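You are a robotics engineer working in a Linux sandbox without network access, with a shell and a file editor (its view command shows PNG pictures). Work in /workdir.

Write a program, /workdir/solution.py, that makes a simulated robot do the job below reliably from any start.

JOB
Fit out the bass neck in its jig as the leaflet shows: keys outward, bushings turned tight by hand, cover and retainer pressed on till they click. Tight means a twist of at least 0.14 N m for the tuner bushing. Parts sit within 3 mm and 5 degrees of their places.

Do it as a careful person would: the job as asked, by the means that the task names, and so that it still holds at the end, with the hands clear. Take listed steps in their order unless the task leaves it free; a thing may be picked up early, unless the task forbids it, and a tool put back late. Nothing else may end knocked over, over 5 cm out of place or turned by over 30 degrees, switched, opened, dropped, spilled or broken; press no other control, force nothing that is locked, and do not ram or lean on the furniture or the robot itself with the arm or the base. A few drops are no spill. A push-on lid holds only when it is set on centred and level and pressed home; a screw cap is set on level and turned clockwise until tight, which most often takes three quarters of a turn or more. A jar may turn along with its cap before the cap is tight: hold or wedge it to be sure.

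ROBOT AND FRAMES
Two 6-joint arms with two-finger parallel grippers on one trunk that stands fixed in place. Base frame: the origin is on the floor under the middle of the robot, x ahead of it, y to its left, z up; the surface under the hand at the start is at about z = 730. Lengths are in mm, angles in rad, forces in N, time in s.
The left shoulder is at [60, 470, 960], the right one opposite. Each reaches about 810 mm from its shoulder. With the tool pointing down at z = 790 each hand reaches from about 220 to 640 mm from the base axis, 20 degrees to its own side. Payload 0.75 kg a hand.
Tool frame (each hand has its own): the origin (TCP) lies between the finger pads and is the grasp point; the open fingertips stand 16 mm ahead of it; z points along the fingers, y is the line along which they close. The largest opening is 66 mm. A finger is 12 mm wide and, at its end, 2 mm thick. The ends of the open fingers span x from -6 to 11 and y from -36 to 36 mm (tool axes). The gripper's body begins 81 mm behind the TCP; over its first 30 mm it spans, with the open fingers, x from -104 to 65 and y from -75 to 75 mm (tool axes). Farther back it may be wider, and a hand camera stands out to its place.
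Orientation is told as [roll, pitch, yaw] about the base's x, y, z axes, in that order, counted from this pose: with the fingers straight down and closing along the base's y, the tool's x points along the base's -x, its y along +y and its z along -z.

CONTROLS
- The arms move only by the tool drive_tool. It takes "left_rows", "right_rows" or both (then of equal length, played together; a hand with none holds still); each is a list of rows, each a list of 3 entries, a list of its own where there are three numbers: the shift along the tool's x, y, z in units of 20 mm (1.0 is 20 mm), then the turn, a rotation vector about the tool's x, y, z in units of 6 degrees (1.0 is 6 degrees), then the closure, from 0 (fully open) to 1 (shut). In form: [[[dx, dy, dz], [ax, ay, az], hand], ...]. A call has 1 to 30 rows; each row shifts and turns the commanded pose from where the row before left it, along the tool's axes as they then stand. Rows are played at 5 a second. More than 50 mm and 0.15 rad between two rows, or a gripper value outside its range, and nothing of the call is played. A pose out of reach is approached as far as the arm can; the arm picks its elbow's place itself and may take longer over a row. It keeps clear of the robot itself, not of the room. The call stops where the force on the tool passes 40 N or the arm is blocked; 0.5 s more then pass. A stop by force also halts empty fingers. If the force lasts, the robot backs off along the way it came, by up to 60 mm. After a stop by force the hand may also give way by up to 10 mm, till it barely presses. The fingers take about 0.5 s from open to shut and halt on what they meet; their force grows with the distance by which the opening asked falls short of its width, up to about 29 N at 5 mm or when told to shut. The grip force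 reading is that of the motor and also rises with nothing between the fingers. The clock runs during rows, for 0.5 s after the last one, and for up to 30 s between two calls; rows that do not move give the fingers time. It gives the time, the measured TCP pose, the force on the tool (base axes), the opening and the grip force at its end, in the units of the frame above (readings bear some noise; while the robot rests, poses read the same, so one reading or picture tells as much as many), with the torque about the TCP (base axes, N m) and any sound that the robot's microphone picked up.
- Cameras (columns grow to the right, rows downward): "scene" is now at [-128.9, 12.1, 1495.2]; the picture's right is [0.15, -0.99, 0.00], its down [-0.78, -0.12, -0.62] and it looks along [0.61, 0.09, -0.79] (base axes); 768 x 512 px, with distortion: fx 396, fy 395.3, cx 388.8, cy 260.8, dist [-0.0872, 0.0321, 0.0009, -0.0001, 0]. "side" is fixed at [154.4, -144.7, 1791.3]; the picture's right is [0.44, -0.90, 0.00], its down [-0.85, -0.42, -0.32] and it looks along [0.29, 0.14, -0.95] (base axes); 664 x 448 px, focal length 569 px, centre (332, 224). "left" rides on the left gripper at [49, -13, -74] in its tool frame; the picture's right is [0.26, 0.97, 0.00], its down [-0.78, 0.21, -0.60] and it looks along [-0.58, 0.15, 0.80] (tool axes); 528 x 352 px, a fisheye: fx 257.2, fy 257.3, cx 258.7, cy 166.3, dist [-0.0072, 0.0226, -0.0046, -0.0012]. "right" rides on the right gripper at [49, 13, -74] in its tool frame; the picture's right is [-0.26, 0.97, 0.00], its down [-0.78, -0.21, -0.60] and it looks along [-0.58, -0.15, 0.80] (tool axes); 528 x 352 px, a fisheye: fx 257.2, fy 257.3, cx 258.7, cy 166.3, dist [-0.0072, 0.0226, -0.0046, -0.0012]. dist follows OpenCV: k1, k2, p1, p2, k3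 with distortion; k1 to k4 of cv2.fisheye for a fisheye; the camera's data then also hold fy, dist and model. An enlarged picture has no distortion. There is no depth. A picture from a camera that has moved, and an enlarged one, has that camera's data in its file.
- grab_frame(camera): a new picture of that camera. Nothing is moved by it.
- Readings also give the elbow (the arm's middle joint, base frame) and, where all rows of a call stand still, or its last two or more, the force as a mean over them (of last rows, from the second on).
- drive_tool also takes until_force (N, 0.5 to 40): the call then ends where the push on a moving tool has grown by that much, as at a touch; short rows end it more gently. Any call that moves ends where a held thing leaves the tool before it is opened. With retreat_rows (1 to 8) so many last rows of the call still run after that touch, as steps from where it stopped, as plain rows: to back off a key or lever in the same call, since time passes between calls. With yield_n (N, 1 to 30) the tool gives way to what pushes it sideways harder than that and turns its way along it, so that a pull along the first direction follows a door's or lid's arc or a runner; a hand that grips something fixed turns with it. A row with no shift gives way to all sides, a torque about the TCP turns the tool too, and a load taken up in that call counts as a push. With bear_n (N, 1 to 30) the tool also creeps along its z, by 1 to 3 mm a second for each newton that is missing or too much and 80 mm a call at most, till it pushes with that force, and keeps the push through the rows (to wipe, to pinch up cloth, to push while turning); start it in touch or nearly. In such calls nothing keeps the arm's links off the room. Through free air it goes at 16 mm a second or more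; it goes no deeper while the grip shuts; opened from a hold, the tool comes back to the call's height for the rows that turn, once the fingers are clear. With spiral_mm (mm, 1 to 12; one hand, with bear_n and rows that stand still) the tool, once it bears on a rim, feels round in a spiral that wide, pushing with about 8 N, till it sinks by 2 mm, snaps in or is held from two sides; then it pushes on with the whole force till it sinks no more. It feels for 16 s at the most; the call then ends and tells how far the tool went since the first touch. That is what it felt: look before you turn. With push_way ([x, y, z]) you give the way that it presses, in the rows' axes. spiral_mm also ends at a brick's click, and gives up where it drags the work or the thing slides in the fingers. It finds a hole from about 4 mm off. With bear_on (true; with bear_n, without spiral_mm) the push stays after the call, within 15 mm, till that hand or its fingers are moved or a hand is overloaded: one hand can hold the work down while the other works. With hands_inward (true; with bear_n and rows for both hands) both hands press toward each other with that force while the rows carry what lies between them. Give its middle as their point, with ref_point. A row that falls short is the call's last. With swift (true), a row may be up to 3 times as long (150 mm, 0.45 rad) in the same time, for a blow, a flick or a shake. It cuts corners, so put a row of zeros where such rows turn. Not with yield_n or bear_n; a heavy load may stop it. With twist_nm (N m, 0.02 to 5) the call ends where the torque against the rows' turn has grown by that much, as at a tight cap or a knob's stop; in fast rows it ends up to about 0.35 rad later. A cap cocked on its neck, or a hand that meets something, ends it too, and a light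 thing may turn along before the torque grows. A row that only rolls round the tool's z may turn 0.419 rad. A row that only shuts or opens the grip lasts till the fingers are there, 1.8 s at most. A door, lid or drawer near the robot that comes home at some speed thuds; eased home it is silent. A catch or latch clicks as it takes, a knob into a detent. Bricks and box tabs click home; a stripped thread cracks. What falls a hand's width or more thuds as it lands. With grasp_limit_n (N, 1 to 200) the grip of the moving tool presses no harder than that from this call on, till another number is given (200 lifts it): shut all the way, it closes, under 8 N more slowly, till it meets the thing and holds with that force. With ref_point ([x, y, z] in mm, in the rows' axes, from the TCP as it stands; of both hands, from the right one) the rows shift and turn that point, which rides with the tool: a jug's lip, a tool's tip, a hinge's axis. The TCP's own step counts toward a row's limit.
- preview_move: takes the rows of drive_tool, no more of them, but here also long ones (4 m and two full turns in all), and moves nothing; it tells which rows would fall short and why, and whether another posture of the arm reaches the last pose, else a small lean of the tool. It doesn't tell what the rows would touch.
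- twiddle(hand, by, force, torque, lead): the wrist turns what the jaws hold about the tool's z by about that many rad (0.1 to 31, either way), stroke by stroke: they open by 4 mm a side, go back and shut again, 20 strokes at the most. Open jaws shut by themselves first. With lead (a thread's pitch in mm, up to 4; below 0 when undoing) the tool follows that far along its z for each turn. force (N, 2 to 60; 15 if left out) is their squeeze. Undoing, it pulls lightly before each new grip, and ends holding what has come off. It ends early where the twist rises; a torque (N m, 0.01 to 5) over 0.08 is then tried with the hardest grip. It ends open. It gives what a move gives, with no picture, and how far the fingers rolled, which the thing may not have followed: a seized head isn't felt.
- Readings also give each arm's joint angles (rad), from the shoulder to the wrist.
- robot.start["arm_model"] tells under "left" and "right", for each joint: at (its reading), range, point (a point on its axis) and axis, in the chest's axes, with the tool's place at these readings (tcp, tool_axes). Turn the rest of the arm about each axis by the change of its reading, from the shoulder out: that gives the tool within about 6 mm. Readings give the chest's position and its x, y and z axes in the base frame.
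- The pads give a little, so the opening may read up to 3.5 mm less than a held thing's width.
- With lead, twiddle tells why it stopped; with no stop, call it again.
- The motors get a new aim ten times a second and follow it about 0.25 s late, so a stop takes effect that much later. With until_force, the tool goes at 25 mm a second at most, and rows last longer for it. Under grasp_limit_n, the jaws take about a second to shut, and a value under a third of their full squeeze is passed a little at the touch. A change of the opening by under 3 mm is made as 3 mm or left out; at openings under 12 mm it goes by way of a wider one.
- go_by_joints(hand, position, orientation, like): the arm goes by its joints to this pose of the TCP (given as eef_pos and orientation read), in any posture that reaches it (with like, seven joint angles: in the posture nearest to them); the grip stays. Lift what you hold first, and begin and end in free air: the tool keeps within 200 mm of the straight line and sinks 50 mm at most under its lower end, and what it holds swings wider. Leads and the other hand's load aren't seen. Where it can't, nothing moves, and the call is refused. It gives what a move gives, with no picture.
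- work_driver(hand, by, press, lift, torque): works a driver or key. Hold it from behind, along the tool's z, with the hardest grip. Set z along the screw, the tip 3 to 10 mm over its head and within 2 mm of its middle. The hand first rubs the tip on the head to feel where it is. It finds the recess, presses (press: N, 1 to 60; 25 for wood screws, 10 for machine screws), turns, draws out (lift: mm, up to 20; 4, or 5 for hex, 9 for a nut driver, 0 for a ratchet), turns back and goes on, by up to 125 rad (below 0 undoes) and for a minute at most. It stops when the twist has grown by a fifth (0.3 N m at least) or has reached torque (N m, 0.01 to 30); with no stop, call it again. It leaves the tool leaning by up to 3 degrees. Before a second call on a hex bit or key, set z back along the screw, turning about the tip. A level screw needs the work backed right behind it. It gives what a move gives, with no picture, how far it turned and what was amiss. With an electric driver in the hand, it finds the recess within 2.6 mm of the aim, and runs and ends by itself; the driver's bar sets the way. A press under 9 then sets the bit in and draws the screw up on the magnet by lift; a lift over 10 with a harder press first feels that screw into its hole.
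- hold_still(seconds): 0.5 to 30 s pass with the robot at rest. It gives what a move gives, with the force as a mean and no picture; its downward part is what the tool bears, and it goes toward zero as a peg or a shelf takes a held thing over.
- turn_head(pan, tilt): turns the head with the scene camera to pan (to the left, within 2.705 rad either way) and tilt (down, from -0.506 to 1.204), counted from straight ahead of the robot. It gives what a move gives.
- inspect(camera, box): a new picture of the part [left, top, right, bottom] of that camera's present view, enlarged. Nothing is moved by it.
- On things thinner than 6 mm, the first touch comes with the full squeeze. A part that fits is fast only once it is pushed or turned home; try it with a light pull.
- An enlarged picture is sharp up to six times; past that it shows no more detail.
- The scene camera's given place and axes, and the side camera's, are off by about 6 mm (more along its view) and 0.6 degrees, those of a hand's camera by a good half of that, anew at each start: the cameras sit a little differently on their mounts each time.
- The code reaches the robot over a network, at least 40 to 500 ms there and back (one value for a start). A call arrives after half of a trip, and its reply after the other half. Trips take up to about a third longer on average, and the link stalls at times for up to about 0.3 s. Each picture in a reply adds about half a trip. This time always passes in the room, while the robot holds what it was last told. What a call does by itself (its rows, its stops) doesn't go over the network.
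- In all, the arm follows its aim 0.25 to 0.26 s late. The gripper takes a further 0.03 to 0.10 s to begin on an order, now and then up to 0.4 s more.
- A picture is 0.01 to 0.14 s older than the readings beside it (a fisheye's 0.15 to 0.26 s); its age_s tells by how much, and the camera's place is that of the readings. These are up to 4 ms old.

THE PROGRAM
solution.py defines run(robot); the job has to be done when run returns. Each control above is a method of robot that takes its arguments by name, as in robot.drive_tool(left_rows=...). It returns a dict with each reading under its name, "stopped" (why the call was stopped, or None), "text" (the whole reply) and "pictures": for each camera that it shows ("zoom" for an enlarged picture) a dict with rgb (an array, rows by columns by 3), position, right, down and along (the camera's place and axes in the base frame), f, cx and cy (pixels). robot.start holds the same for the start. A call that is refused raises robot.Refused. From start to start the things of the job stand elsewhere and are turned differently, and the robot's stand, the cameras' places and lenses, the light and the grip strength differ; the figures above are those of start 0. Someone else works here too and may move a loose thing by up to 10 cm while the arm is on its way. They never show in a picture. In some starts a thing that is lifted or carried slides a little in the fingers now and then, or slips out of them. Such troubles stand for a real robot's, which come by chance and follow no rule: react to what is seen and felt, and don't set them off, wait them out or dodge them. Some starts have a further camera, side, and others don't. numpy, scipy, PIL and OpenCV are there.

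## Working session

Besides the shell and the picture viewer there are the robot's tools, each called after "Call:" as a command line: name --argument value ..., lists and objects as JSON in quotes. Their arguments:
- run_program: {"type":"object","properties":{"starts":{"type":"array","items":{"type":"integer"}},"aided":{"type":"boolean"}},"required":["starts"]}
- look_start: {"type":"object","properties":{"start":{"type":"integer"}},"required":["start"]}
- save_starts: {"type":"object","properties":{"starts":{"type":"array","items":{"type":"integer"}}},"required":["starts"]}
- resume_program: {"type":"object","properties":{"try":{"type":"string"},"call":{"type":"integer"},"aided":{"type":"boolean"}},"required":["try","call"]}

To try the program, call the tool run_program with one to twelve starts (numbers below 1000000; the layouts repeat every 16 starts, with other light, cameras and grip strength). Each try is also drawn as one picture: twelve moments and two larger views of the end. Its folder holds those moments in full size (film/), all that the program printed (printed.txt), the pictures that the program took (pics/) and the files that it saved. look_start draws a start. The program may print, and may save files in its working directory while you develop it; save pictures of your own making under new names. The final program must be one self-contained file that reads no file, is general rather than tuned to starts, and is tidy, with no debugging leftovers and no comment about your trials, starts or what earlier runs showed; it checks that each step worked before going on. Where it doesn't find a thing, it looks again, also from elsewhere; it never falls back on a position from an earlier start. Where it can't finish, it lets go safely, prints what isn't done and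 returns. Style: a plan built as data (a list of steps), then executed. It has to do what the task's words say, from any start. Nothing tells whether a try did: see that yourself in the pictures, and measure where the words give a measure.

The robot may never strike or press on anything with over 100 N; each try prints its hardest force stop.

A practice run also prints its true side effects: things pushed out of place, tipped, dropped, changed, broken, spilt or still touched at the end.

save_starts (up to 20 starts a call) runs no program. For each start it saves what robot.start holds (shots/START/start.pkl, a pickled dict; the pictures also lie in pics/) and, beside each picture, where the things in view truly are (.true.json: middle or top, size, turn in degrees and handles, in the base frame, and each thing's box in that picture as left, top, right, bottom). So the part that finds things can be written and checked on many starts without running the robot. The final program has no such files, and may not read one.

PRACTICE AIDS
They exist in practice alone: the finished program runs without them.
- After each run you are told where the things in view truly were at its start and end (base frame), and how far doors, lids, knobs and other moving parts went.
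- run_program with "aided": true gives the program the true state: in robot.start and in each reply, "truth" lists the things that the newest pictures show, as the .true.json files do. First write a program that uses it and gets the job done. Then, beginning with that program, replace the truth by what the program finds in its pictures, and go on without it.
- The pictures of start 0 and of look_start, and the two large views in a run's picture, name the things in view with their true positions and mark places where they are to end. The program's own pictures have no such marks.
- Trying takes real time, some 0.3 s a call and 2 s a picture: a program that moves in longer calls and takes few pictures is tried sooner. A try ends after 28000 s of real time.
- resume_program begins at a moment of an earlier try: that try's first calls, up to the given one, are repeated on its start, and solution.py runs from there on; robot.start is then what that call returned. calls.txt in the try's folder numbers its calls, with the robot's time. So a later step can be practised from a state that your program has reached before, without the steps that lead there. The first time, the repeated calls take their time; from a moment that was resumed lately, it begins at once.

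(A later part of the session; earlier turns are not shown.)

Call:
run_program --starts '[0,1,2,3,4,5,6,7]' --aided true

```text
start 0: the program ran to its end; ended at 10 s after 7 calls; force stops 0; side effects: none; picture: runs/004_start0/film.png
truly, at the start (base frame, mm): bass neck middle [394.0, 95.0, 753.0], turned -90.0 degrees; bass tuner middle [655.0, 357.0, 766.0], turned 12.0 degrees; tuner washer middle [466.0, 325.0, 749.0], turned -90.0 degrees; bass tuner middle [715.0, 378.0, 766.0], turned 179.0 degrees; tuner washer middle [466.0, 269.0, 749.0], turned -90.0 degrees; bass tuner middle [640.0, 266.0, 766.0], turned -90.0 degrees; tuner washer middle [466.0, 213.0, 749.0], turned -90.0 degrees; bass tuner middle [640.0, 204.0, 766.0], turned -90.0 degrees; tuner washer middle [466.0, 157.0, 749.0], turned -90.0 degrees; bass tuner middle [734.0, 161.0, 766.0], turned -28.0 degrees; tuner washer middle [466.0, 101.0, 749.0], turned -90.0 degrees; bone nut middle [413.0, -348.0, 744.0], turned -146.0 degrees; tuner bushing middle [484.0, -267.0, 748.0], turned 60.0 degrees; tuner bushing middle [523.0, -368.0, 748.0], turned -17.0 degrees; tuner bushing middle [578.0, -268.0, 748.0], turned 41.0 degrees; tuner bushing middle [605.0, -406.0, 738.0], turned -160.0 degrees
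truly, at the end (base frame, mm): bass neck middle [394.0, 95.0, 753.0], turned -90.0 degrees; bass tuner middle [655.0, 357.0, 766.0], turned 12.0 degrees; tuner washer middle [466.0, 325.0, 749.0], turned -90.0 degrees; bass tuner middle [715.0, 378.0, 766.0], turned 179.0 degrees; tuner washer middle [466.0, 269.0, 749.0], turned -90.0 degrees; bass tuner middle [640.0, 266.0, 766.0], turned -90.0 degrees; tuner washer middle [466.0, 213.0, 749.0], turned -90.0 degrees; bass tuner middle [640.0, 204.0, 766.0], turned -90.0 degrees; tuner washer middle [466.0, 157.0, 749.0], turned -90.0 degrees; bass tuner middle [734.0, 161.0, 766.0], turned -28.0 degrees; tuner washer middle [466.0, 101.0, 749.0], turned -90.0 degrees; bone nut middle [413.0, -348.0, 744.0], turned -146.0 degrees; tuner bushing middle [484.0, -267.0, 748.0], turned 60.0 degrees; tuner bushing middle [523.0, -368.0, 748.0], turned -17.0 degrees; tuner bushing middle [578.0, -268.0, 748.0], turned 41.0 degrees; tuner bushing middle [605.0, -406.0, 738.0], turned -160.0 degrees

start 1: the program ran to its end; ended at 7 s after 7 calls; force stops 0; side effects: none; picture: runs/004_start1/film.png
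truly, at the start (base frame, mm): bass neck middle [294.0, -5.0, 753.0], turned -90.0 degrees; bass tuner middle [574.0, 339.0, 766.0], turned -36.0 degrees; tuner washer middle [366.0, 225.0, 749.0], turned -90.0 degrees; bass tuner middle [596.0, 223.0, 766.0], turned -116.0 degrees; tuner washer middle [366.0, 169.0, 749.0], turned -90.0 degrees; bass tuner middle [621.0, 137.0, 766.0], turned -9.0 degrees; tuner washer middle [366.0, 113.0, 749.0], turned -90.0 degrees; bass tuner middle [540.0, 104.0, 766.0], turned -90.0 degrees; tuner washer middle [366.0, 57.0, 749.0], turned -90.0 degrees; bass tuner middle [634.0, 60.0, 766.0], turned -80.0 degrees; tuner washer middle [366.0, 1.0, 749.0], turned -90.0 degrees; bone nut middle [302.0, -416.0, 744.0], turned 88.0 degrees; tuner bushing middle [370.0, -412.0, 748.0], turned 178.0 degrees; tuner bushing middle [390.0, -492.0, 748.0], turned -4.0 degrees; tuner bushing middle [445.0, -384.0, 748.0], turned 170.0 degrees; tuner bushing middle [465.0, -479.0, 748.0], turned -123.0 degrees
truly, at the end (base frame, mm): bass neck middle [294.0, -5.0, 753.0], turned -90.0 degrees; bass tuner middle [574.0, 339.0, 766.0], turned -36.0 degrees; tuner washer middle [366.0, 225.0, 749.0], turned -90.0 degrees; bass tuner middle [596.0, 223.0, 766.0], turned -116.0 degrees; tuner washer middle [366.0, 169.0, 749.0], turned -90.0 degrees; bass tuner middle [621.0, 137.0, 766.0], turned -9.0 degrees; tuner washer middle [366.0, 113.0, 749.0], turned -90.0 degrees; bass tuner middle [540.0, 104.0, 766.0], turned -90.0 degrees; tuner washer middle [366.0, 57.0, 749.0], turned -90.0 degrees; bass tuner middle [634.0, 60.0, 766.0], turned -80.0 degrees; tuner washer middle [366.0, 1.0, 749.0], turned -90.0 degrees; bone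 nut middle [302.0, -416.0, 744.0], turned 88.0 degrees; tuner bushing middle [370.0, -412.0, 748.0], turned 178.0 degrees; tuner bushing middle [390.0, -492.0, 748.0], turned -4.0 degrees; tuner bushing middle [445.0, -384.0, 748.0], turned 170.0 degrees; tuner bushing middle [465.0, -479.0, 748.0], turned -123.0 degrees

start 2: the program ran to its end; ended at 7 s after 7 calls; force stops 0; side effects: none; picture: runs/004_start2/film.png
truly, at the start (base frame, mm): bass neck middle [294.0, -5.0, 753.0], turned -90.0 degrees; bass tuner middle [555.0, 316.0, 766.0], turned 117.0 degrees; tuner washer middle [366.0, 225.0, 749.0], turned -90.0 degrees; bass tuner middle [540.0, 228.0, 766.0], turned -90.0 degrees; tuner washer middle [366.0, 169.0, 749.0], turned -90.0 degrees; bass tuner middle [540.0, 166.0, 766.0], turned -90.0 degrees; tuner washer middle [366.0, 113.0, 749.0], turned -90.0 degrees; bass tuner middle [612.0, 147.0, 766.0], turned 3.0 degrees; tuner washer middle [366.0, 57.0, 749.0], turned -90.0 degrees; bass tuner middle [550.0, 71.0, 766.0], turned -91.0 degrees; tuner washer middle [366.0, 1.0, 749.0], turned -90.0 degrees; bone nut middle [386.0, -421.0, 744.0], turned -161.0 degrees; tuner bushing middle [349.0, -410.0, 748.0], turned 87.0 degrees; tuner bushing middle [379.0, -485.0, 748.0], turned 176.0 degrees; tuner bushing middle [423.0, -400.0, 748.0], turned 93.0 degrees; tuner bushing middle [479.0, -460.0, 748.0], turned 45.0 degrees
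truly, at the end (base frame, mm): bass neck middle [294.0, -5.0, 753.0], turned -90.0 degrees; bass tuner middle [555.0, 316.0, 766.0], turned 117.0 degrees; tuner washer middle [366.0, 225.0, 749.0], turned -90.0 degrees; bass tuner middle [540.0, 228.0, 766.0], turned -90.0 degrees; tuner washer middle [366.0, 169.0, 749.0], turned -90.0 degrees; bass tuner middle [540.0, 166.0, 766.0], turned -90.0 degrees; tuner washer middle [366.0, 113.0, 749.0], turned -90.0 degrees; bass tuner middle [612.0, 147.0, 766.0], turned 3.0 degrees; tuner washer middle [366.0, 57.0, 749.0], turned -90.0 degrees; bass tuner middle [550.0, 71.0, 766.0], turned -91.0 degrees; tuner washer middle [366.0, 1.0, 749.0], turned -90.0 degrees; bone nut middle [386.0, -421.0, 744.0], turned -161.0 degrees; tuner bushing middle [349.0, -410.0, 748.0], turned 87.0 degrees; tuner bushing middle [379.0, -485.0, 748.0], turned 176.0 degrees; tuner bushing middle [423.0, -400.0, 748.0], turned 93.0 degrees; tuner bushing middle [479.0, -460.0, 748.0], turned 45.0 degrees

start 3: the program ran to its end; ended at 7 s after 7 calls; force stops 0; side effects: none; picture: runs/004_start3/film.png
truly, at the start (base frame, mm): bass neck middle [294.0, 145.0, 753.0], turned -90.0 degrees; bass tuner middle [530.0, 496.0, 768.0], turned 172.0 degrees; tuner washer middle [366.0, 375.0, 749.0], turned -90.0 degrees; bass tuner middle [540.0, 378.0, 766.0], turned -90.0 degrees; tuner washer middle [366.0, 319.0, 749.0], turned -90.0 degrees; bass tuner middle [615.0, 473.0, 766.0], turned 24.0 degrees; tuner washer middle [366.0, 263.0, 749.0], turned -90.0 degrees; bass tuner middle [540.0, 254.0, 766.0], turned -90.0 degrees; tuner washer middle [366.0, 207.0, 749.0], turned -90.0 degrees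; bass tuner middle [620.0, 291.0, 766.0], turned 9.0 degrees; tuner washer middle [366.0, 151.0, 749.0], turned -90.0 degrees; bone nut middle [376.0, -229.0, 744.0], turned -114.0 degrees; tuner bushing middle [364.0, -181.0, 748.0], turned -142.0 degrees; tuner bushing middle [434.0, -342.0, 748.0], turned -132.0 degrees; tuner bushing middle [453.0, -273.0, 748.0], turned -109.0 degrees; tuner bushing middle [481.0, -330.0, 748.0], turned 78.0 degrees
truly, at the end (base frame, mm): bass neck middle [294.0, 145.0, 753.0], turned -90.0 degrees; bass tuner middle [530.0, 496.0, 768.0], turned 172.0 degrees; tuner washer middle [366.0, 375.0, 749.0], turned -90.0 degrees; bass tuner middle [540.0, 378.0, 766.0], turned -90.0 degrees; tuner washer middle [366.0, 319.0, 749.0], turned -90.0 degrees; bass tuner middle [615.0, 473.0, 766.0], turned 24.0 degrees; tuner washer middle [366.0, 263.0, 749.0], turned -90.0 degrees; bass tuner middle [540.0, 254.0, 766.0], turned -90.0 degrees; tuner washer middle [366.0, 207.0, 749.0], turned -90.0 degrees; bass tuner middle [620.0, 291.0, 766.0], turned 9.0 degrees; tuner washer middle [366.0, 151.0, 749.0], turned -90.0 degrees; bone nut middle [376.0, -229.0, 744.0], turned -114.0 degrees; tuner bushing middle [364.0, -181.0, 748.0], turned -142.0 degrees; tuner bushing middle [434.0, -342.0, 748.0], turned -132.0 degrees; tuner bushing middle [453.0, -273.0, 748.0], turned -109.0 degrees; tuner bushing middle [481.0, -330.0, 748.0], turned 78.0 degrees

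start 4: the program ran to its end; ended at 8 s after 7 calls; force stops 0; side effects: none; picture: runs/004_start4/film.png
truly, at the start (base frame, mm): bass neck middle [444.0, 95.0, 753.0], turned -90.0 degrees; bass tuner middle [690.0, 390.0, 766.0], turned -90.0 degrees; tuner washer middle [516.0, 325.0, 749.0], turned -90.0 degrees; bass tuner middle [690.0, 328.0, 766.0], turned -90.0 degrees; tuner washer middle [516.0, 269.0, 749.0], turned -90.0 degrees; bass tuner middle [690.0, 266.0, 766.0], turned -90.0 degrees; tuner washer middle [516.0, 213.0, 749.0], turned -90.0 degrees; bass tuner middle [708.0, 141.0, 766.0], turned 133.0 degrees; tuner washer middle [516.0, 157.0, 749.0], turned -90.0 degrees; bass tuner middle [775.0, 313.0, 766.0], turned -152.0 degrees; tuner washer middle [516.0, 101.0, 749.0], turned -90.0 degrees; bone nut middle [412.0, -385.0, 744.0], turned 50.0 degrees; tuner bushing middle [552.0, -262.0, 748.0], turned 85.0 degrees; tuner bushing middle [575.0, -360.0, 748.0], turned 145.0 degrees; tuner bushing middle [597.0, -297.0, 748.0], turned -90.0 degrees; tuner bushing middle [639.0, -313.0, 748.0], turned 105.0 degrees
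truly, at the end (base frame, mm): bass neck middle [444.0, 95.0, 753.0], turned -90.0 degrees; bass tuner middle [690.0, 390.0, 766.0], turned -90.0 degrees; tuner washer middle [516.0, 325.0, 749.0], turned -90.0 degrees; bass tuner middle [690.0, 328.0, 766.0], turned -90.0 degrees; tuner washer middle [516.0, 269.0, 749.0], turned -90.0 degrees; bass tuner middle [690.0, 266.0, 766.0], turned -90.0 degrees; tuner washer middle [516.0, 213.0, 749.0], turned -90.0 degrees; bass tuner middle [708.0, 141.0, 766.0], turned 133.0 degrees; tuner washer middle [516.0, 157.0, 749.0], turned -90.0 degrees; bass tuner middle [775.0, 313.0, 766.0], turned -152.0 degrees; tuner washer middle [516.0, 101.0, 749.0], turned -90.0 degrees; bone nut middle [412.0, -385.0, 744.0], turned 50.0 degrees; tuner bushing middle [552.0, -262.0, 748.0], turned 85.0 degrees; tuner bushing middle [575.0, -360.0, 748.0], turned 145.0 degrees; tuner bushing middle [597.0, -297.0, 748.0], turned -90.0 degrees; tuner bushing middle [639.0, -313.0, 748.0], turned 105.0 degrees

start 5: the program ran to its end; ended at 9 s after 7 calls; force stops 0; side effects: none; picture: runs/004_start5/film.png
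truly, at the start (base frame, mm): bass neck middle [344.0, 45.0, 753.0], turned -90.0 degrees; bass tuner middle [626.0, 381.0, 766.0], turned 45.0 degrees; tuner washer middle [416.0, 275.0, 749.0], turned -90.0 degrees; bass tuner middle [590.0, 278.0, 766.0], turned -90.0 degrees; tuner washer middle [416.0, 219.0, 749.0], turned -90.0 degrees; bass tuner middle [590.0, 216.0, 766.0], turned -90.0 degrees; tuner washer middle [416.0, 163.0, 749.0], turned -90.0 degrees; bass tuner middle [590.0, 154.0, 766.0], turned -90.0 degrees; tuner washer middle [416.0, 107.0, 749.0], turned -90.0 degrees; bass tuner middle [590.0, 92.0, 766.0], turned -90.0 degrees; tuner washer middle [416.0, 51.0, 749.0], turned -90.0 degrees; bone nut middle [358.0, -315.0, 744.0], turned 92.0 degrees; tuner bushing middle [405.0, -327.0, 748.0], turned -4.0 degrees; tuner bushing middle [453.0, -403.0, 748.0], turned -90.0 degrees; tuner bushing middle [504.0, -376.0, 748.0], turned 120.0 degrees; tuner bushing middle [541.0, -403.0, 748.0], turned -90.0 degrees
truly, at the end (base frame, mm): bass neck middle [344.0, 45.0, 753.0], turned -90.0 degrees; bass tuner middle [626.0, 381.0, 766.0], turned 45.0 degrees; tuner washer middle [416.0, 275.0, 749.0], turned -90.0 degrees; bass tuner middle [590.0, 278.0, 766.0], turned -90.0 degrees; tuner washer middle [416.0, 219.0, 749.0], turned -90.0 degrees; bass tuner middle [590.0, 216.0, 766.0], turned -90.0 degrees; tuner washer middle [416.0, 163.0, 749.0], turned -90.0 degrees; bass tuner middle [590.0, 154.0, 766.0], turned -90.0 degrees; tuner washer middle [416.0, 107.0, 749.0], turned -90.0 degrees; bass tuner middle [590.0, 92.0, 766.0], turned -90.0 degrees; tuner washer middle [416.0, 51.0, 749.0], turned -90.0 degrees; bone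 nut middle [358.0, -315.0, 744.0], turned 92.0 degrees; tuner bushing middle [405.0, -327.0, 748.0], turned -4.0 degrees; tuner bushing middle [453.0, -403.0, 748.0], turned -90.0 degrees; tuner bushing middle [504.0, -376.0, 748.0], turned 120.0 degrees; tuner bushing middle [541.0, -403.0, 748.0], turned -90.0 degrees

start 6: the program ran to its end; ended at 8 s after 7 calls; force stops 0; side effects: none; picture: runs/004_start6/film.png
truly, at the start (base frame, mm): bass neck middle [344.0, 145.0, 753.0], turned -90.0 degrees; bass tuner middle [662.0, 459.0, 766.0], turned -70.0 degrees; tuner washer middle [416.0, 375.0, 749.0], turned -90.0 degrees; bass tuner middle [590.0, 378.0, 766.0], turned -90.0 degrees; tuner washer middle [416.0, 319.0, 749.0], turned -90.0 degrees; bass tuner middle [690.0, 297.0, 766.0], turned -140.0 degrees; tuner washer middle [416.0, 263.0, 749.0], turned -90.0 degrees; bass tuner middle [590.0, 254.0, 766.0], turned -90.0 degrees; tuner washer middle [416.0, 207.0, 749.0], turned -90.0 degrees; bass tuner middle [590.0, 192.0, 766.0], turned -90.0 degrees; tuner washer middle [416.0, 151.0, 749.0], turned -90.0 degrees; bone nut middle [582.0, -143.0, 744.0], turned 19.0 degrees; tuner bushing middle [409.0, -247.0, 748.0], turned -90.0 degrees; tuner bushing middle [458.0, -341.0, 748.0], turned 127.0 degrees; tuner bushing middle [497.0, -247.0, 748.0], turned -90.0 degrees; tuner bushing middle [520.0, -351.0, 738.0], turned 88.0 degrees
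truly, at the end (base frame, mm): bass neck middle [344.0, 145.0, 753.0], turned -90.0 degrees; bass tuner middle [662.0, 459.0, 766.0], turned -70.0 degrees; tuner washer middle [416.0, 375.0, 749.0], turned -90.0 degrees; bass tuner middle [590.0, 378.0, 766.0], turned -90.0 degrees; tuner washer middle [416.0, 319.0, 749.0], turned -90.0 degrees; bass tuner middle [690.0, 297.0, 766.0], turned -140.0 degrees; tuner washer middle [416.0, 263.0, 749.0], turned -90.0 degrees; bass tuner middle [590.0, 254.0, 766.0], turned -90.0 degrees; tuner washer middle [416.0, 207.0, 749.0], turned -90.0 degrees; bass tuner middle [590.0, 192.0, 766.0], turned -90.0 degrees; tuner washer middle [416.0, 151.0, 749.0], turned -90.0 degrees; bone nut middle [582.0, -143.0, 744.0], turned 19.0 degrees; tuner bushing middle [409.0, -247.0, 748.0], turned -90.0 degrees; tuner bushing middle [458.0, -341.0, 748.0], turned 127.0 degrees; tuner bushing middle [497.0, -247.0, 748.0], turned -90.0 degrees; tuner bushing middle [520.0, -351.0, 738.0], turned 88.0 degrees

start 7: the program ran to its end; ended at 7 s after 7 calls; force stops 0; side effects: none; picture: runs/004_start7/film.png
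truly, at the start (base frame, mm): bass neck middle [394.0, 46.0, 753.0], turned -90.0 degrees; bass tuner middle [634.0, 376.0, 766.0], turned 178.0 degrees; tuner washer middle [466.0, 275.0, 749.0], turned -90.0 degrees; bass tuner middle [640.0, 278.0, 766.0], turned -90.0 degrees; tuner washer middle [466.0, 219.0, 749.0], turned -90.0 degrees; bass tuner middle [640.0, 216.0, 766.0], turned -90.0 degrees; tuner washer middle [466.0, 163.0, 749.0], turned -90.0 degrees; bass tuner middle [740.0, 193.0, 766.0], turned -58.0 degrees; tuner washer middle [466.0, 107.0, 749.0], turned -90.0 degrees; bass tuner middle [640.0, 92.0, 766.0], turned -90.0 degrees; tuner washer middle [466.0, 51.0, 749.0], turned -90.0 degrees; bone nut middle [595.0, -348.0, 744.0], turned -35.0 degrees; tuner bushing middle [438.0, -354.0, 748.0], turned -122.0 degrees; tuner bushing middle [472.0, -453.0, 738.0], turned 162.0 degrees; tuner bushing middle [552.0, -366.0, 748.0], turned -104.0 degrees; tuner bushing middle [579.0, -496.0, 738.0], turned -15.0 degrees
truly, at the end (base frame, mm): bass neck middle [394.0, 46.0, 753.0], turned -90.0 degrees; bass tuner middle [634.0, 376.0, 766.0], turned 178.0 degrees; tuner washer middle [466.0, 275.0, 749.0], turned -90.0 degrees; bass tuner middle [640.0, 278.0, 766.0], turned -90.0 degrees; tuner washer middle [466.0, 219.0, 749.0], turned -90.0 degrees; bass tuner middle [640.0, 216.0, 766.0], turned -90.0 degrees; tuner washer middle [466.0, 163.0, 749.0], turned -90.0 degrees; bass tuner middle [740.0, 193.0, 766.0], turned -58.0 degrees; tuner washer middle [466.0, 107.0, 749.0], turned -90.0 degrees; bass tuner middle [640.0, 92.0, 766.0], turned -90.0 degrees; tuner washer middle [466.0, 51.0, 749.0], turned -90.0 degrees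; bone nut middle [595.0, -348.0, 744.0], turned -35.0 degrees; tuner bushing middle [438.0, -354.0, 748.0], turned -122.0 degrees; tuner bushing middle [472.0, -453.0, 738.0], turned 162.0 degrees; tuner bushing middle [552.0, -366.0, 748.0], turned -104.0 degrees; tuner bushing middle [579.0, -496.0, 738.0], turned -15.0 degrees
```

Call:
run_program --starts '[8,9,10,11,12,13,14,15]' --aided true

```text
start 8: the program ran to its end; ended at 7 s after 7 calls; force stops 0; side effects: none; picture: runs/005_start8/film.png
truly, at the start (base frame, mm): bass neck middle [344.0, 195.0, 753.0], turned -90.0 degrees; bass tuner middle [642.0, 551.0, 764.0], turned -123.0 degrees; tuner washer middle [416.0, 425.0, 749.0], turned -90.0 degrees; bass tuner middle [590.0, 428.0, 766.0], turned -90.0 degrees; tuner washer middle [416.0, 369.0, 749.0], turned -90.0 degrees; bass tuner middle [647.0, 375.0, 766.0], turned 88.0 degrees; tuner washer middle [416.0, 313.0, 749.0], turned -90.0 degrees; bass tuner middle [590.0, 304.0, 766.0], turned -90.0 degrees; tuner washer middle [416.0, 257.0, 749.0], turned -90.0 degrees; bass tuner middle [677.0, 234.0, 766.0], turned -79.0 degrees; tuner washer middle [416.0, 201.0, 749.0], turned -90.0 degrees; bone nut middle [354.0, -303.0, 734.0], turned 92.0 degrees; tuner bushing middle [404.0, -165.0, 748.0], turned -136.0 degrees; tuner bushing middle [418.0, -329.0, 738.0], turned 15.0 degrees; tuner bushing middle [478.0, -189.0, 748.0], turned 52.0 degrees; tuner bushing middle [514.0, -265.0, 748.0], turned 176.0 degrees
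truly, at the end (base frame, mm): bass neck middle [344.0, 195.0, 753.0], turned -90.0 degrees; bass tuner middle [642.0, 551.0, 764.0], turned -123.0 degrees; tuner washer middle [416.0, 425.0, 749.0], turned -90.0 degrees; bass tuner middle [590.0, 428.0, 766.0], turned -90.0 degrees; tuner washer middle [416.0, 369.0, 749.0], turned -90.0 degrees; bass tuner middle [647.0, 375.0, 766.0], turned 88.0 degrees; tuner washer middle [416.0, 313.0, 749.0], turned -90.0 degrees; bass tuner middle [590.0, 304.0, 766.0], turned -90.0 degrees; tuner washer middle [416.0, 257.0, 749.0], turned -90.0 degrees; bass tuner middle [677.0, 234.0, 766.0], turned -79.0 degrees; tuner washer middle [416.0, 201.0, 749.0], turned -90.0 degrees; bone nut middle [354.0, -303.0, 734.0], turned 92.0 degrees; tuner bushing middle [404.0, -165.0, 748.0], turned -136.0 degrees; tuner bushing middle [418.0, -329.0, 738.0], turned 15.0 degrees; tuner bushing middle [478.0, -189.0, 748.0], turned 52.0 degrees; tuner bushing middle [514.0, -265.0, 748.0], turned 176.0 degrees

start 9: the program ran to its end; ended at 7 s after 7 calls; force stops 0; side effects: none; picture: runs/005_start9/film.png
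truly, at the start (base frame, mm): bass neck middle [345.0, -5.0, 753.0], turned -90.0 degrees; bass tuner middle [600.0, 232.0, 766.0], turned -49.0 degrees; tuner washer middle [417.0, 225.0, 749.0], turned -90.0 degrees; bass tuner middle [619.0, 370.0, 759.0], turned 54.0 degrees; tuner washer middle [417.0, 169.0, 749.0], turned -90.0 degrees; bass tuner middle [588.0, 29.0, 766.0], turned -78.0 degrees; tuner washer middle [417.0, 113.0, 749.0], turned -90.0 degrees; bass tuner middle [662.0, 133.0, 766.0], turned 111.0 degrees; tuner washer middle [417.0, 57.0, 749.0], turned -90.0 degrees; bass tuner middle [681.0, 50.0, 766.0], turned -108.0 degrees; tuner washer middle [417.0, 1.0, 749.0], turned -90.0 degrees; bone nut middle [271.0, -372.0, 734.0], turned 1.0 degrees; tuner bushing middle [417.0, -377.0, 748.0], turned -96.0 degrees; tuner bushing middle [461.0, -446.0, 748.0], turned -81.0 degrees; tuner bushing middle [519.0, -399.0, 748.0], turned 166.0 degrees; tuner bushing middle [541.0, -453.0, 748.0], turned -90.0 degrees
truly, at the end (base frame, mm): bass neck middle [345.0, -5.0, 753.0], turned -90.0 degrees; bass tuner middle [600.0, 232.0, 766.0], turned -49.0 degrees; tuner washer middle [417.0, 225.0, 749.0], turned -90.0 degrees; bass tuner middle [619.0, 370.0, 759.0], turned 54.0 degrees; tuner washer middle [417.0, 169.0, 749.0], turned -90.0 degrees; bass tuner middle [588.0, 29.0, 766.0], turned -78.0 degrees; tuner washer middle [417.0, 113.0, 749.0], turned -90.0 degrees; bass tuner middle [662.0, 133.0, 766.0], turned 111.0 degrees; tuner washer middle [417.0, 57.0, 749.0], turned -90.0 degrees; bass tuner middle [681.0, 50.0, 766.0], turned -108.0 degrees; tuner washer middle [417.0, 1.0, 749.0], turned -90.0 degrees; bone nut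 middle [271.0, -372.0, 734.0], turned 1.0 degrees; tuner bushing middle [417.0, -377.0, 748.0], turned -96.0 degrees; tuner bushing middle [461.0, -446.0, 748.0], turned -81.0 degrees; tuner bushing middle [519.0, -399.0, 748.0], turned 166.0 degrees; tuner bushing middle [541.0, -453.0, 748.0], turned -90.0 degrees

start 10: the program ran to its end; ended at 8 s after 7 calls; force stops 0; side effects: none; picture: runs/005_start10/film.png
truly, at the start (base frame, mm): bass neck middle [294.0, 95.0, 753.0], turned -90.0 degrees; bass tuner middle [546.0, 362.0, 766.0], turned 173.0 degrees; tuner washer middle [366.0, 325.0, 749.0], turned -90.0 degrees; bass tuner middle [622.0, 368.0, 766.0], turned 3.0 degrees; tuner washer middle [366.0, 269.0, 749.0], turned -90.0 degrees; bass tuner middle [540.0, 266.0, 766.0], turned -90.0 degrees; tuner washer middle [366.0, 213.0, 749.0], turned -90.0 degrees; bass tuner middle [540.0, 204.0, 766.0], turned -90.0 degrees; tuner washer middle [366.0, 157.0, 749.0], turned -90.0 degrees; bass tuner middle [626.0, 178.0, 766.0], turned 173.0 degrees; tuner washer middle [366.0, 101.0, 749.0], turned -90.0 degrees; bone nut middle [366.0, -164.0, 744.0], turned 14.0 degrees; tuner bushing middle [385.0, -323.0, 748.0], turned -72.0 degrees; tuner bushing middle [415.0, -405.0, 738.0], turned 21.0 degrees; tuner bushing middle [445.0, -332.0, 748.0], turned -158.0 degrees; tuner bushing middle [485.0, -402.0, 738.0], turned -1.0 degrees
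truly, at the end (base frame, mm): bass neck middle [294.0, 95.0, 753.0], turned -90.0 degrees; bass tuner middle [546.0, 362.0, 766.0], turned 173.0 degrees; tuner washer middle [366.0, 325.0, 749.0], turned -90.0 degrees; bass tuner middle [622.0, 368.0, 766.0], turned 3.0 degrees; tuner washer middle [366.0, 269.0, 749.0], turned -90.0 degrees; bass tuner middle [540.0, 266.0, 766.0], turned -90.0 degrees; tuner washer middle [366.0, 213.0, 749.0], turned -90.0 degrees; bass tuner middle [540.0, 204.0, 766.0], turned -90.0 degrees; tuner washer middle [366.0, 157.0, 749.0], turned -90.0 degrees; bass tuner middle [626.0, 178.0, 766.0], turned 173.0 degrees; tuner washer middle [366.0, 101.0, 749.0], turned -90.0 degrees; bone nut middle [366.0, -164.0, 744.0], turned 14.0 degrees; tuner bushing middle [385.0, -323.0, 748.0], turned -72.0 degrees; tuner bushing middle [415.0, -405.0, 738.0], turned 21.0 degrees; tuner bushing middle [445.0, -332.0, 748.0], turned -158.0 degrees; tuner bushing middle [485.0, -402.0, 738.0], turned -1.0 degrees

start 11: the program ran to its end; ended at 7 s after 7 calls; force stops 0; side effects: none; picture: runs/005_start11/film.png
truly, at the start (base frame, mm): bass neck middle [294.0, 145.0, 753.0], turned -90.0 degrees; bass tuner middle [557.0, 470.0, 766.0], turned -3.0 degrees; tuner washer middle [366.0, 375.0, 749.0], turned -90.0 degrees; bass tuner middle [540.0, 378.0, 766.0], turned -90.0 degrees; tuner washer middle [366.0, 319.0, 749.0], turned -90.0 degrees; bass tuner middle [635.0, 376.0, 766.0], turned -38.0 degrees; tuner washer middle [366.0, 263.0, 749.0], turned -90.0 degrees; bass tuner middle [540.0, 254.0, 766.0], turned -90.0 degrees; tuner washer middle [366.0, 207.0, 749.0], turned -90.0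 degrees; bass tuner middle [628.0, 269.0, 766.0], turned -66.0 degrees; tuner washer middle [366.0, 151.0, 749.0], turned -90.0 degrees; bone nut middle [236.0, -287.0, 744.0], turned -123.0 degrees; tuner bushing middle [335.0, -232.0, 748.0], turned 17.0 degrees; tuner bushing middle [403.0, -303.0, 748.0], turned -90.0 degrees; tuner bushing middle [447.0, -247.0, 748.0], turned -90.0 degrees; tuner bushing middle [500.0, -297.0, 748.0], turned -36.0 degrees
truly, at the end (base frame, mm): bass neck middle [294.0, 145.0, 753.0], turned -90.0 degrees; bass tuner middle [557.0, 470.0, 766.0], turned -3.0 degrees; tuner washer middle [366.0, 375.0, 749.0], turned -90.0 degrees; bass tuner middle [540.0, 378.0, 766.0], turned -90.0 degrees; tuner washer middle [366.0, 319.0, 749.0], turned -90.0 degrees; bass tuner middle [635.0, 376.0, 766.0], turned -38.0 degrees; tuner washer middle [366.0, 263.0, 749.0], turned -90.0 degrees; bass tuner middle [540.0, 254.0, 766.0], turned -90.0 degrees; tuner washer middle [366.0, 207.0, 749.0], turned -90.0 degrees; bass tuner middle [628.0, 269.0, 766.0], turned -66.0 degrees; tuner washer middle [366.0, 151.0, 749.0], turned -90.0 degrees; bone nut middle [236.0, -287.0, 744.0], turned -123.0 degrees; tuner bushing middle [335.0, -232.0, 748.0], turned 17.0 degrees; tuner bushing middle [403.0, -303.0, 748.0], turned -90.0 degrees; tuner bushing middle [447.0, -247.0, 748.0], turned -90.0 degrees; tuner bushing middle [500.0, -297.0, 748.0], turned -36.0 degrees

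start 12: the program ran to its end; ended at 8 s after 7 calls; force stops 0; side effects: none; picture: runs/005_start12/film.png
truly, at the start (base frame, mm): bass neck middle [444.0, 45.0, 753.0], turned -90.0 degrees; bass tuner middle [739.0, 383.0, 766.0], turned -2.0 degrees; tuner washer middle [516.0, 275.0, 749.0], turned -90.0 degrees; bass tuner middle [778.0, 257.0, 766.0], turned -18.0 degrees; tuner washer middle [516.0, 219.0, 749.0], turned -90.0 degrees; bass tuner middle [688.0, 261.0, 766.0], turned 157.0 degrees; tuner washer middle [516.0, 163.0, 749.0], turned -90.0 degrees; bass tuner middle [690.0, 154.0, 766.0], turned -90.0 degrees; tuner washer middle [516.0, 107.0, 749.0], turned -90.0 degrees; bass tuner middle [690.0, 92.0, 766.0], turned -90.0 degrees; tuner washer middle [516.0, 51.0, 749.0], turned -90.0 degrees; bone nut middle [421.0, -376.0, 744.0], turned 90.0 degrees; tuner bushing middle [475.0, -333.0, 748.0], turned 141.0 degrees; tuner bushing middle [581.0, -410.0, 748.0], turned -86.0 degrees; tuner bushing middle [597.0, -347.0, 748.0], turned -90.0 degrees; tuner bushing middle [641.0, -403.0, 748.0], turned -90.0 degrees
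truly, at the end (base frame, mm): bass neck middle [444.0, 45.0, 753.0], turned -90.0 degrees; bass tuner middle [739.0, 383.0, 766.0], turned -2.0 degrees; tuner washer middle [516.0, 275.0, 749.0], turned -90.0 degrees; bass tuner middle [778.0, 257.0, 766.0], turned -18.0 degrees; tuner washer middle [516.0, 219.0, 749.0], turned -90.0 degrees; bass tuner middle [688.0, 261.0, 766.0], turned 157.0 degrees; tuner washer middle [516.0, 163.0, 749.0], turned -90.0 degrees; bass tuner middle [690.0, 154.0, 766.0], turned -90.0 degrees; tuner washer middle [516.0, 107.0, 749.0], turned -90.0 degrees; bass tuner middle [690.0, 92.0, 766.0], turned -90.0 degrees; tuner washer middle [516.0, 51.0, 749.0], turned -90.0 degrees; bone nut middle [421.0, -376.0, 744.0], turned 90.0 degrees; tuner bushing middle [475.0, -333.0, 748.0], turned 141.0 degrees; tuner bushing middle [581.0, -410.0, 748.0], turned -86.0 degrees; tuner bushing middle [597.0, -347.0, 748.0], turned -90.0 degrees; tuner bushing middle [641.0, -403.0, 748.0], turned -90.0 degrees

start 13: the program ran to its end; ended at 7 s after 7 calls; force stops 0; side effects: none; picture: runs/005_start13/film.png
truly, at the start (base frame, mm): bass neck middle [344.0, 145.0, 753.0], turned -90.0 degrees; bass tuner middle [690.0, 411.0, 766.0], turned -48.0 degrees; tuner washer middle [416.0, 375.0, 749.0], turned -90.0 degrees; bass tuner middle [590.0, 378.0, 766.0], turned -90.0 degrees; tuner washer middle [416.0, 319.0, 749.0], turned -90.0 degrees; bass tuner middle [651.0, 521.0, 759.0], turned 17.0 degrees; tuner washer middle [416.0, 263.0, 749.0], turned -90.0 degrees; bass tuner middle [644.0, 296.0, 766.0], turned -157.0 degrees; tuner washer middle [416.0, 207.0, 749.0], turned -90.0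 degrees; bass tuner middle [605.0, 205.0, 766.0], turned -13.0 degrees; tuner washer middle [416.0, 151.0, 749.0], turned -90.0 degrees; bone nut middle [288.0, -266.0, 744.0], turned -7.0 degrees; tuner bushing middle [430.0, -229.0, 748.0], turned 116.0 degrees; tuner bushing middle [453.0, -303.0, 748.0], turned -90.0 degrees; tuner bushing middle [502.0, -228.0, 748.0], turned -10.0 degrees; tuner bushing middle [517.0, -286.0, 748.0], turned -118.0 degrees
truly, at the end (base frame, mm): bass neck middle [344.0, 145.0, 753.0], turned -90.0 degrees; bass tuner middle [690.0, 411.0, 766.0], turned -48.0 degrees; tuner washer middle [416.0, 375.0, 749.0], turned -90.0 degrees; bass tuner middle [590.0, 378.0, 766.0], turned -90.0 degrees; tuner washer middle [416.0, 319.0, 749.0], turned -90.0 degrees; bass tuner middle [651.0, 521.0, 759.0], turned 17.0 degrees; tuner washer middle [416.0, 263.0, 749.0], turned -90.0 degrees; bass tuner middle [644.0, 296.0, 766.0], turned -157.0 degrees; tuner washer middle [416.0, 207.0, 749.0], turned -90.0 degrees; bass tuner middle [605.0, 205.0, 766.0], turned -13.0 degrees; tuner washer middle [416.0, 151.0, 749.0], turned -90.0 degrees; bone nut middle [288.0, -266.0, 744.0], turned -7.0 degrees; tuner bushing middle [430.0, -229.0, 748.0], turned 116.0 degrees; tuner bushing middle [453.0, -303.0, 748.0], turned -90.0 degrees; tuner bushing middle [502.0, -228.0, 748.0], turned -10.0 degrees; tuner bushing middle [517.0, -286.0, 748.0], turned -118.0 degrees

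start 14: the program ran to its end; ended at 8 s after 7 calls; force stops 0; side effects: none; picture: runs/005_start14/film.png
truly, at the start (base frame, mm): bass neck middle [344.0, 195.0, 753.0], turned -90.0 degrees; bass tuner middle [590.0, 490.0, 766.0], turned -90.0 degrees; tuner washer middle [416.0, 425.0, 749.0], turned -90.0 degrees; bass tuner middle [590.0, 428.0, 766.0], turned -90.0 degrees; tuner washer middle [416.0, 369.0, 749.0], turned -90.0 degrees; bass tuner middle [679.0, 437.0, 766.0], turned -130.0 degrees; tuner washer middle [416.0, 313.0, 749.0], turned -90.0 degrees; bass tuner middle [675.0, 343.0, 766.0], turned -57.0 degrees; tuner washer middle [416.0, 257.0, 749.0], turned -90.0 degrees; bass tuner middle [590.0, 242.0, 766.0], turned -90.0 degrees; tuner washer middle [416.0, 201.0, 749.0], turned -90.0 degrees; bone nut middle [271.0, -191.0, 734.0], turned 169.0 degrees; tuner bushing middle [388.0, -209.0, 748.0], turned -43.0 degrees; tuner bushing middle [446.0, -291.0, 748.0], turned -173.0 degrees; tuner bushing middle [497.0, -197.0, 748.0], turned -90.0 degrees; tuner bushing middle [543.0, -304.0, 738.0], turned -105.0 degrees
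truly, at the end (base frame, mm): bass neck middle [344.0, 195.0, 753.0], turned -90.0 degrees; bass tuner middle [590.0, 490.0, 766.0], turned -90.0 degrees; tuner washer middle [416.0, 425.0, 749.0], turned -90.0 degrees; bass tuner middle [590.0, 428.0, 766.0], turned -90.0 degrees; tuner washer middle [416.0, 369.0, 749.0], turned -90.0 degrees; bass tuner middle [679.0, 437.0, 766.0], turned -130.0 degrees; tuner washer middle [416.0, 313.0, 749.0], turned -90.0 degrees; bass tuner middle [675.0, 343.0, 766.0], turned -57.0 degrees; tuner washer middle [416.0, 257.0, 749.0], turned -90.0 degrees; bass tuner middle [590.0, 242.0, 766.0], turned -90.0 degrees; tuner washer middle [416.0, 201.0, 749.0], turned -90.0 degrees; bone nut middle [271.0, -191.0, 734.0], turned 169.0 degrees; tuner bushing middle [388.0, -209.0, 748.0], turned -43.0 degrees; tuner bushing middle [446.0, -291.0, 748.0], turned -173.0 degrees; tuner bushing middle [497.0, -197.0, 748.0], turned -90.0 degrees; tuner bushing middle [543.0, -304.0, 738.0], turned -105.0 degrees

start 15: the program ran to its end; ended at 7 s after 7 calls; force stops 0; side effects: none; picture: runs/005_start15/film.png
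truly, at the start (base frame, mm): bass neck middle [294.0, 195.0, 753.0], turned -90.0 degrees; bass tuner middle [536.0, 504.0, 766.0], turned 36.0 degrees; tuner washer middle [366.0, 425.0, 749.0], turned -90.0 degrees; bass tuner middle [540.0, 428.0, 766.0], turned -90.0 degrees; tuner washer middle [366.0, 369.0, 749.0], turned -90.0 degrees; bass tuner middle [582.0, 314.0, 766.0], turned 87.0 degrees; tuner washer middle [366.0, 313.0, 749.0], turned -90.0 degrees; bass tuner middle [630.0, 463.0, 766.0], turned -113.0 degrees; tuner washer middle [366.0, 257.0, 749.0], turned -90.0 degrees; bass tuner middle [582.0, 241.0, 766.0], turned -26.0 degrees; tuner washer middle [366.0, 201.0, 749.0], turned -90.0 degrees; bone nut middle [245.0, -202.0, 744.0], turned 52.0 degrees; tuner bushing middle [378.0, -171.0, 748.0], turned -4.0 degrees; tuner bushing middle [408.0, -233.0, 748.0], turned -111.0 degrees; tuner bushing middle [447.0, -197.0, 748.0], turned -90.0 degrees; tuner bushing middle [462.0, -290.0, 748.0], turned 164.0 degrees
truly, at the end (base frame, mm): bass neck middle [294.0, 195.0, 753.0], turned -90.0 degrees; bass tuner middle [536.0, 504.0, 766.0], turned 36.0 degrees; tuner washer middle [366.0, 425.0, 749.0], turned -90.0 degrees; bass tuner middle [540.0, 428.0, 766.0], turned -90.0 degrees; tuner washer middle [366.0, 369.0, 749.0], turned -90.0 degrees; bass tuner middle [582.0, 314.0, 766.0], turned 87.0 degrees; tuner washer middle [366.0, 313.0, 749.0], turned -90.0 degrees; bass tuner middle [630.0, 463.0, 766.0], turned -113.0 degrees; tuner washer middle [366.0, 257.0, 749.0], turned -90.0 degrees; bass tuner middle [582.0, 241.0, 766.0], turned -26.0 degrees; tuner washer middle [366.0, 201.0, 749.0], turned -90.0 degrees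; bone nut middle [245.0, -202.0, 744.0], turned 52.0 degrees; tuner bushing middle [378.0, -171.0, 748.0], turned -4.0 degrees; tuner bushing middle [408.0, -233.0, 748.0], turned -111.0 degrees; tuner bushing middle [447.0, -197.0, 748.0], turned -90.0 degrees; tuner bushing middle [462.0, -290.0, 748.0], turned 164.0 degrees
```

```bash
cd /workdir; ls runs/004_start0/pics; python3 -c "
from PIL import Image, ImageDraw
import glob
for g in range(4):
  W=Image.new('RGB',(3*660,4*440))
  for k in range(4):
    s=g*4+k
    fs=sorted(glob.glob(f'runs/00[45]_start{s}/pics/*zoom.png'))
    for j,f in enumerate(fs):
        im=Image.open(f).resize((660,440),Image.LANCZOS); ImageDraw.Draw(im).text((5,5),str(s),fill='red',font_size=30)
        W.paste(im,(j*660,k*440))
  W.save(f'/tmp/g{g}.png')
"
```

```text
000_left.json
000_left.png
000_right.json
000_right.png
000_scene.json
000_scene.png
000_side.json
000_side.png
005_scene.json
005_scene.png
006_zoom.json
006_zoom.png
007_zoom.json
007_zoom.png
008_zoom.json
008_zoom.png
```

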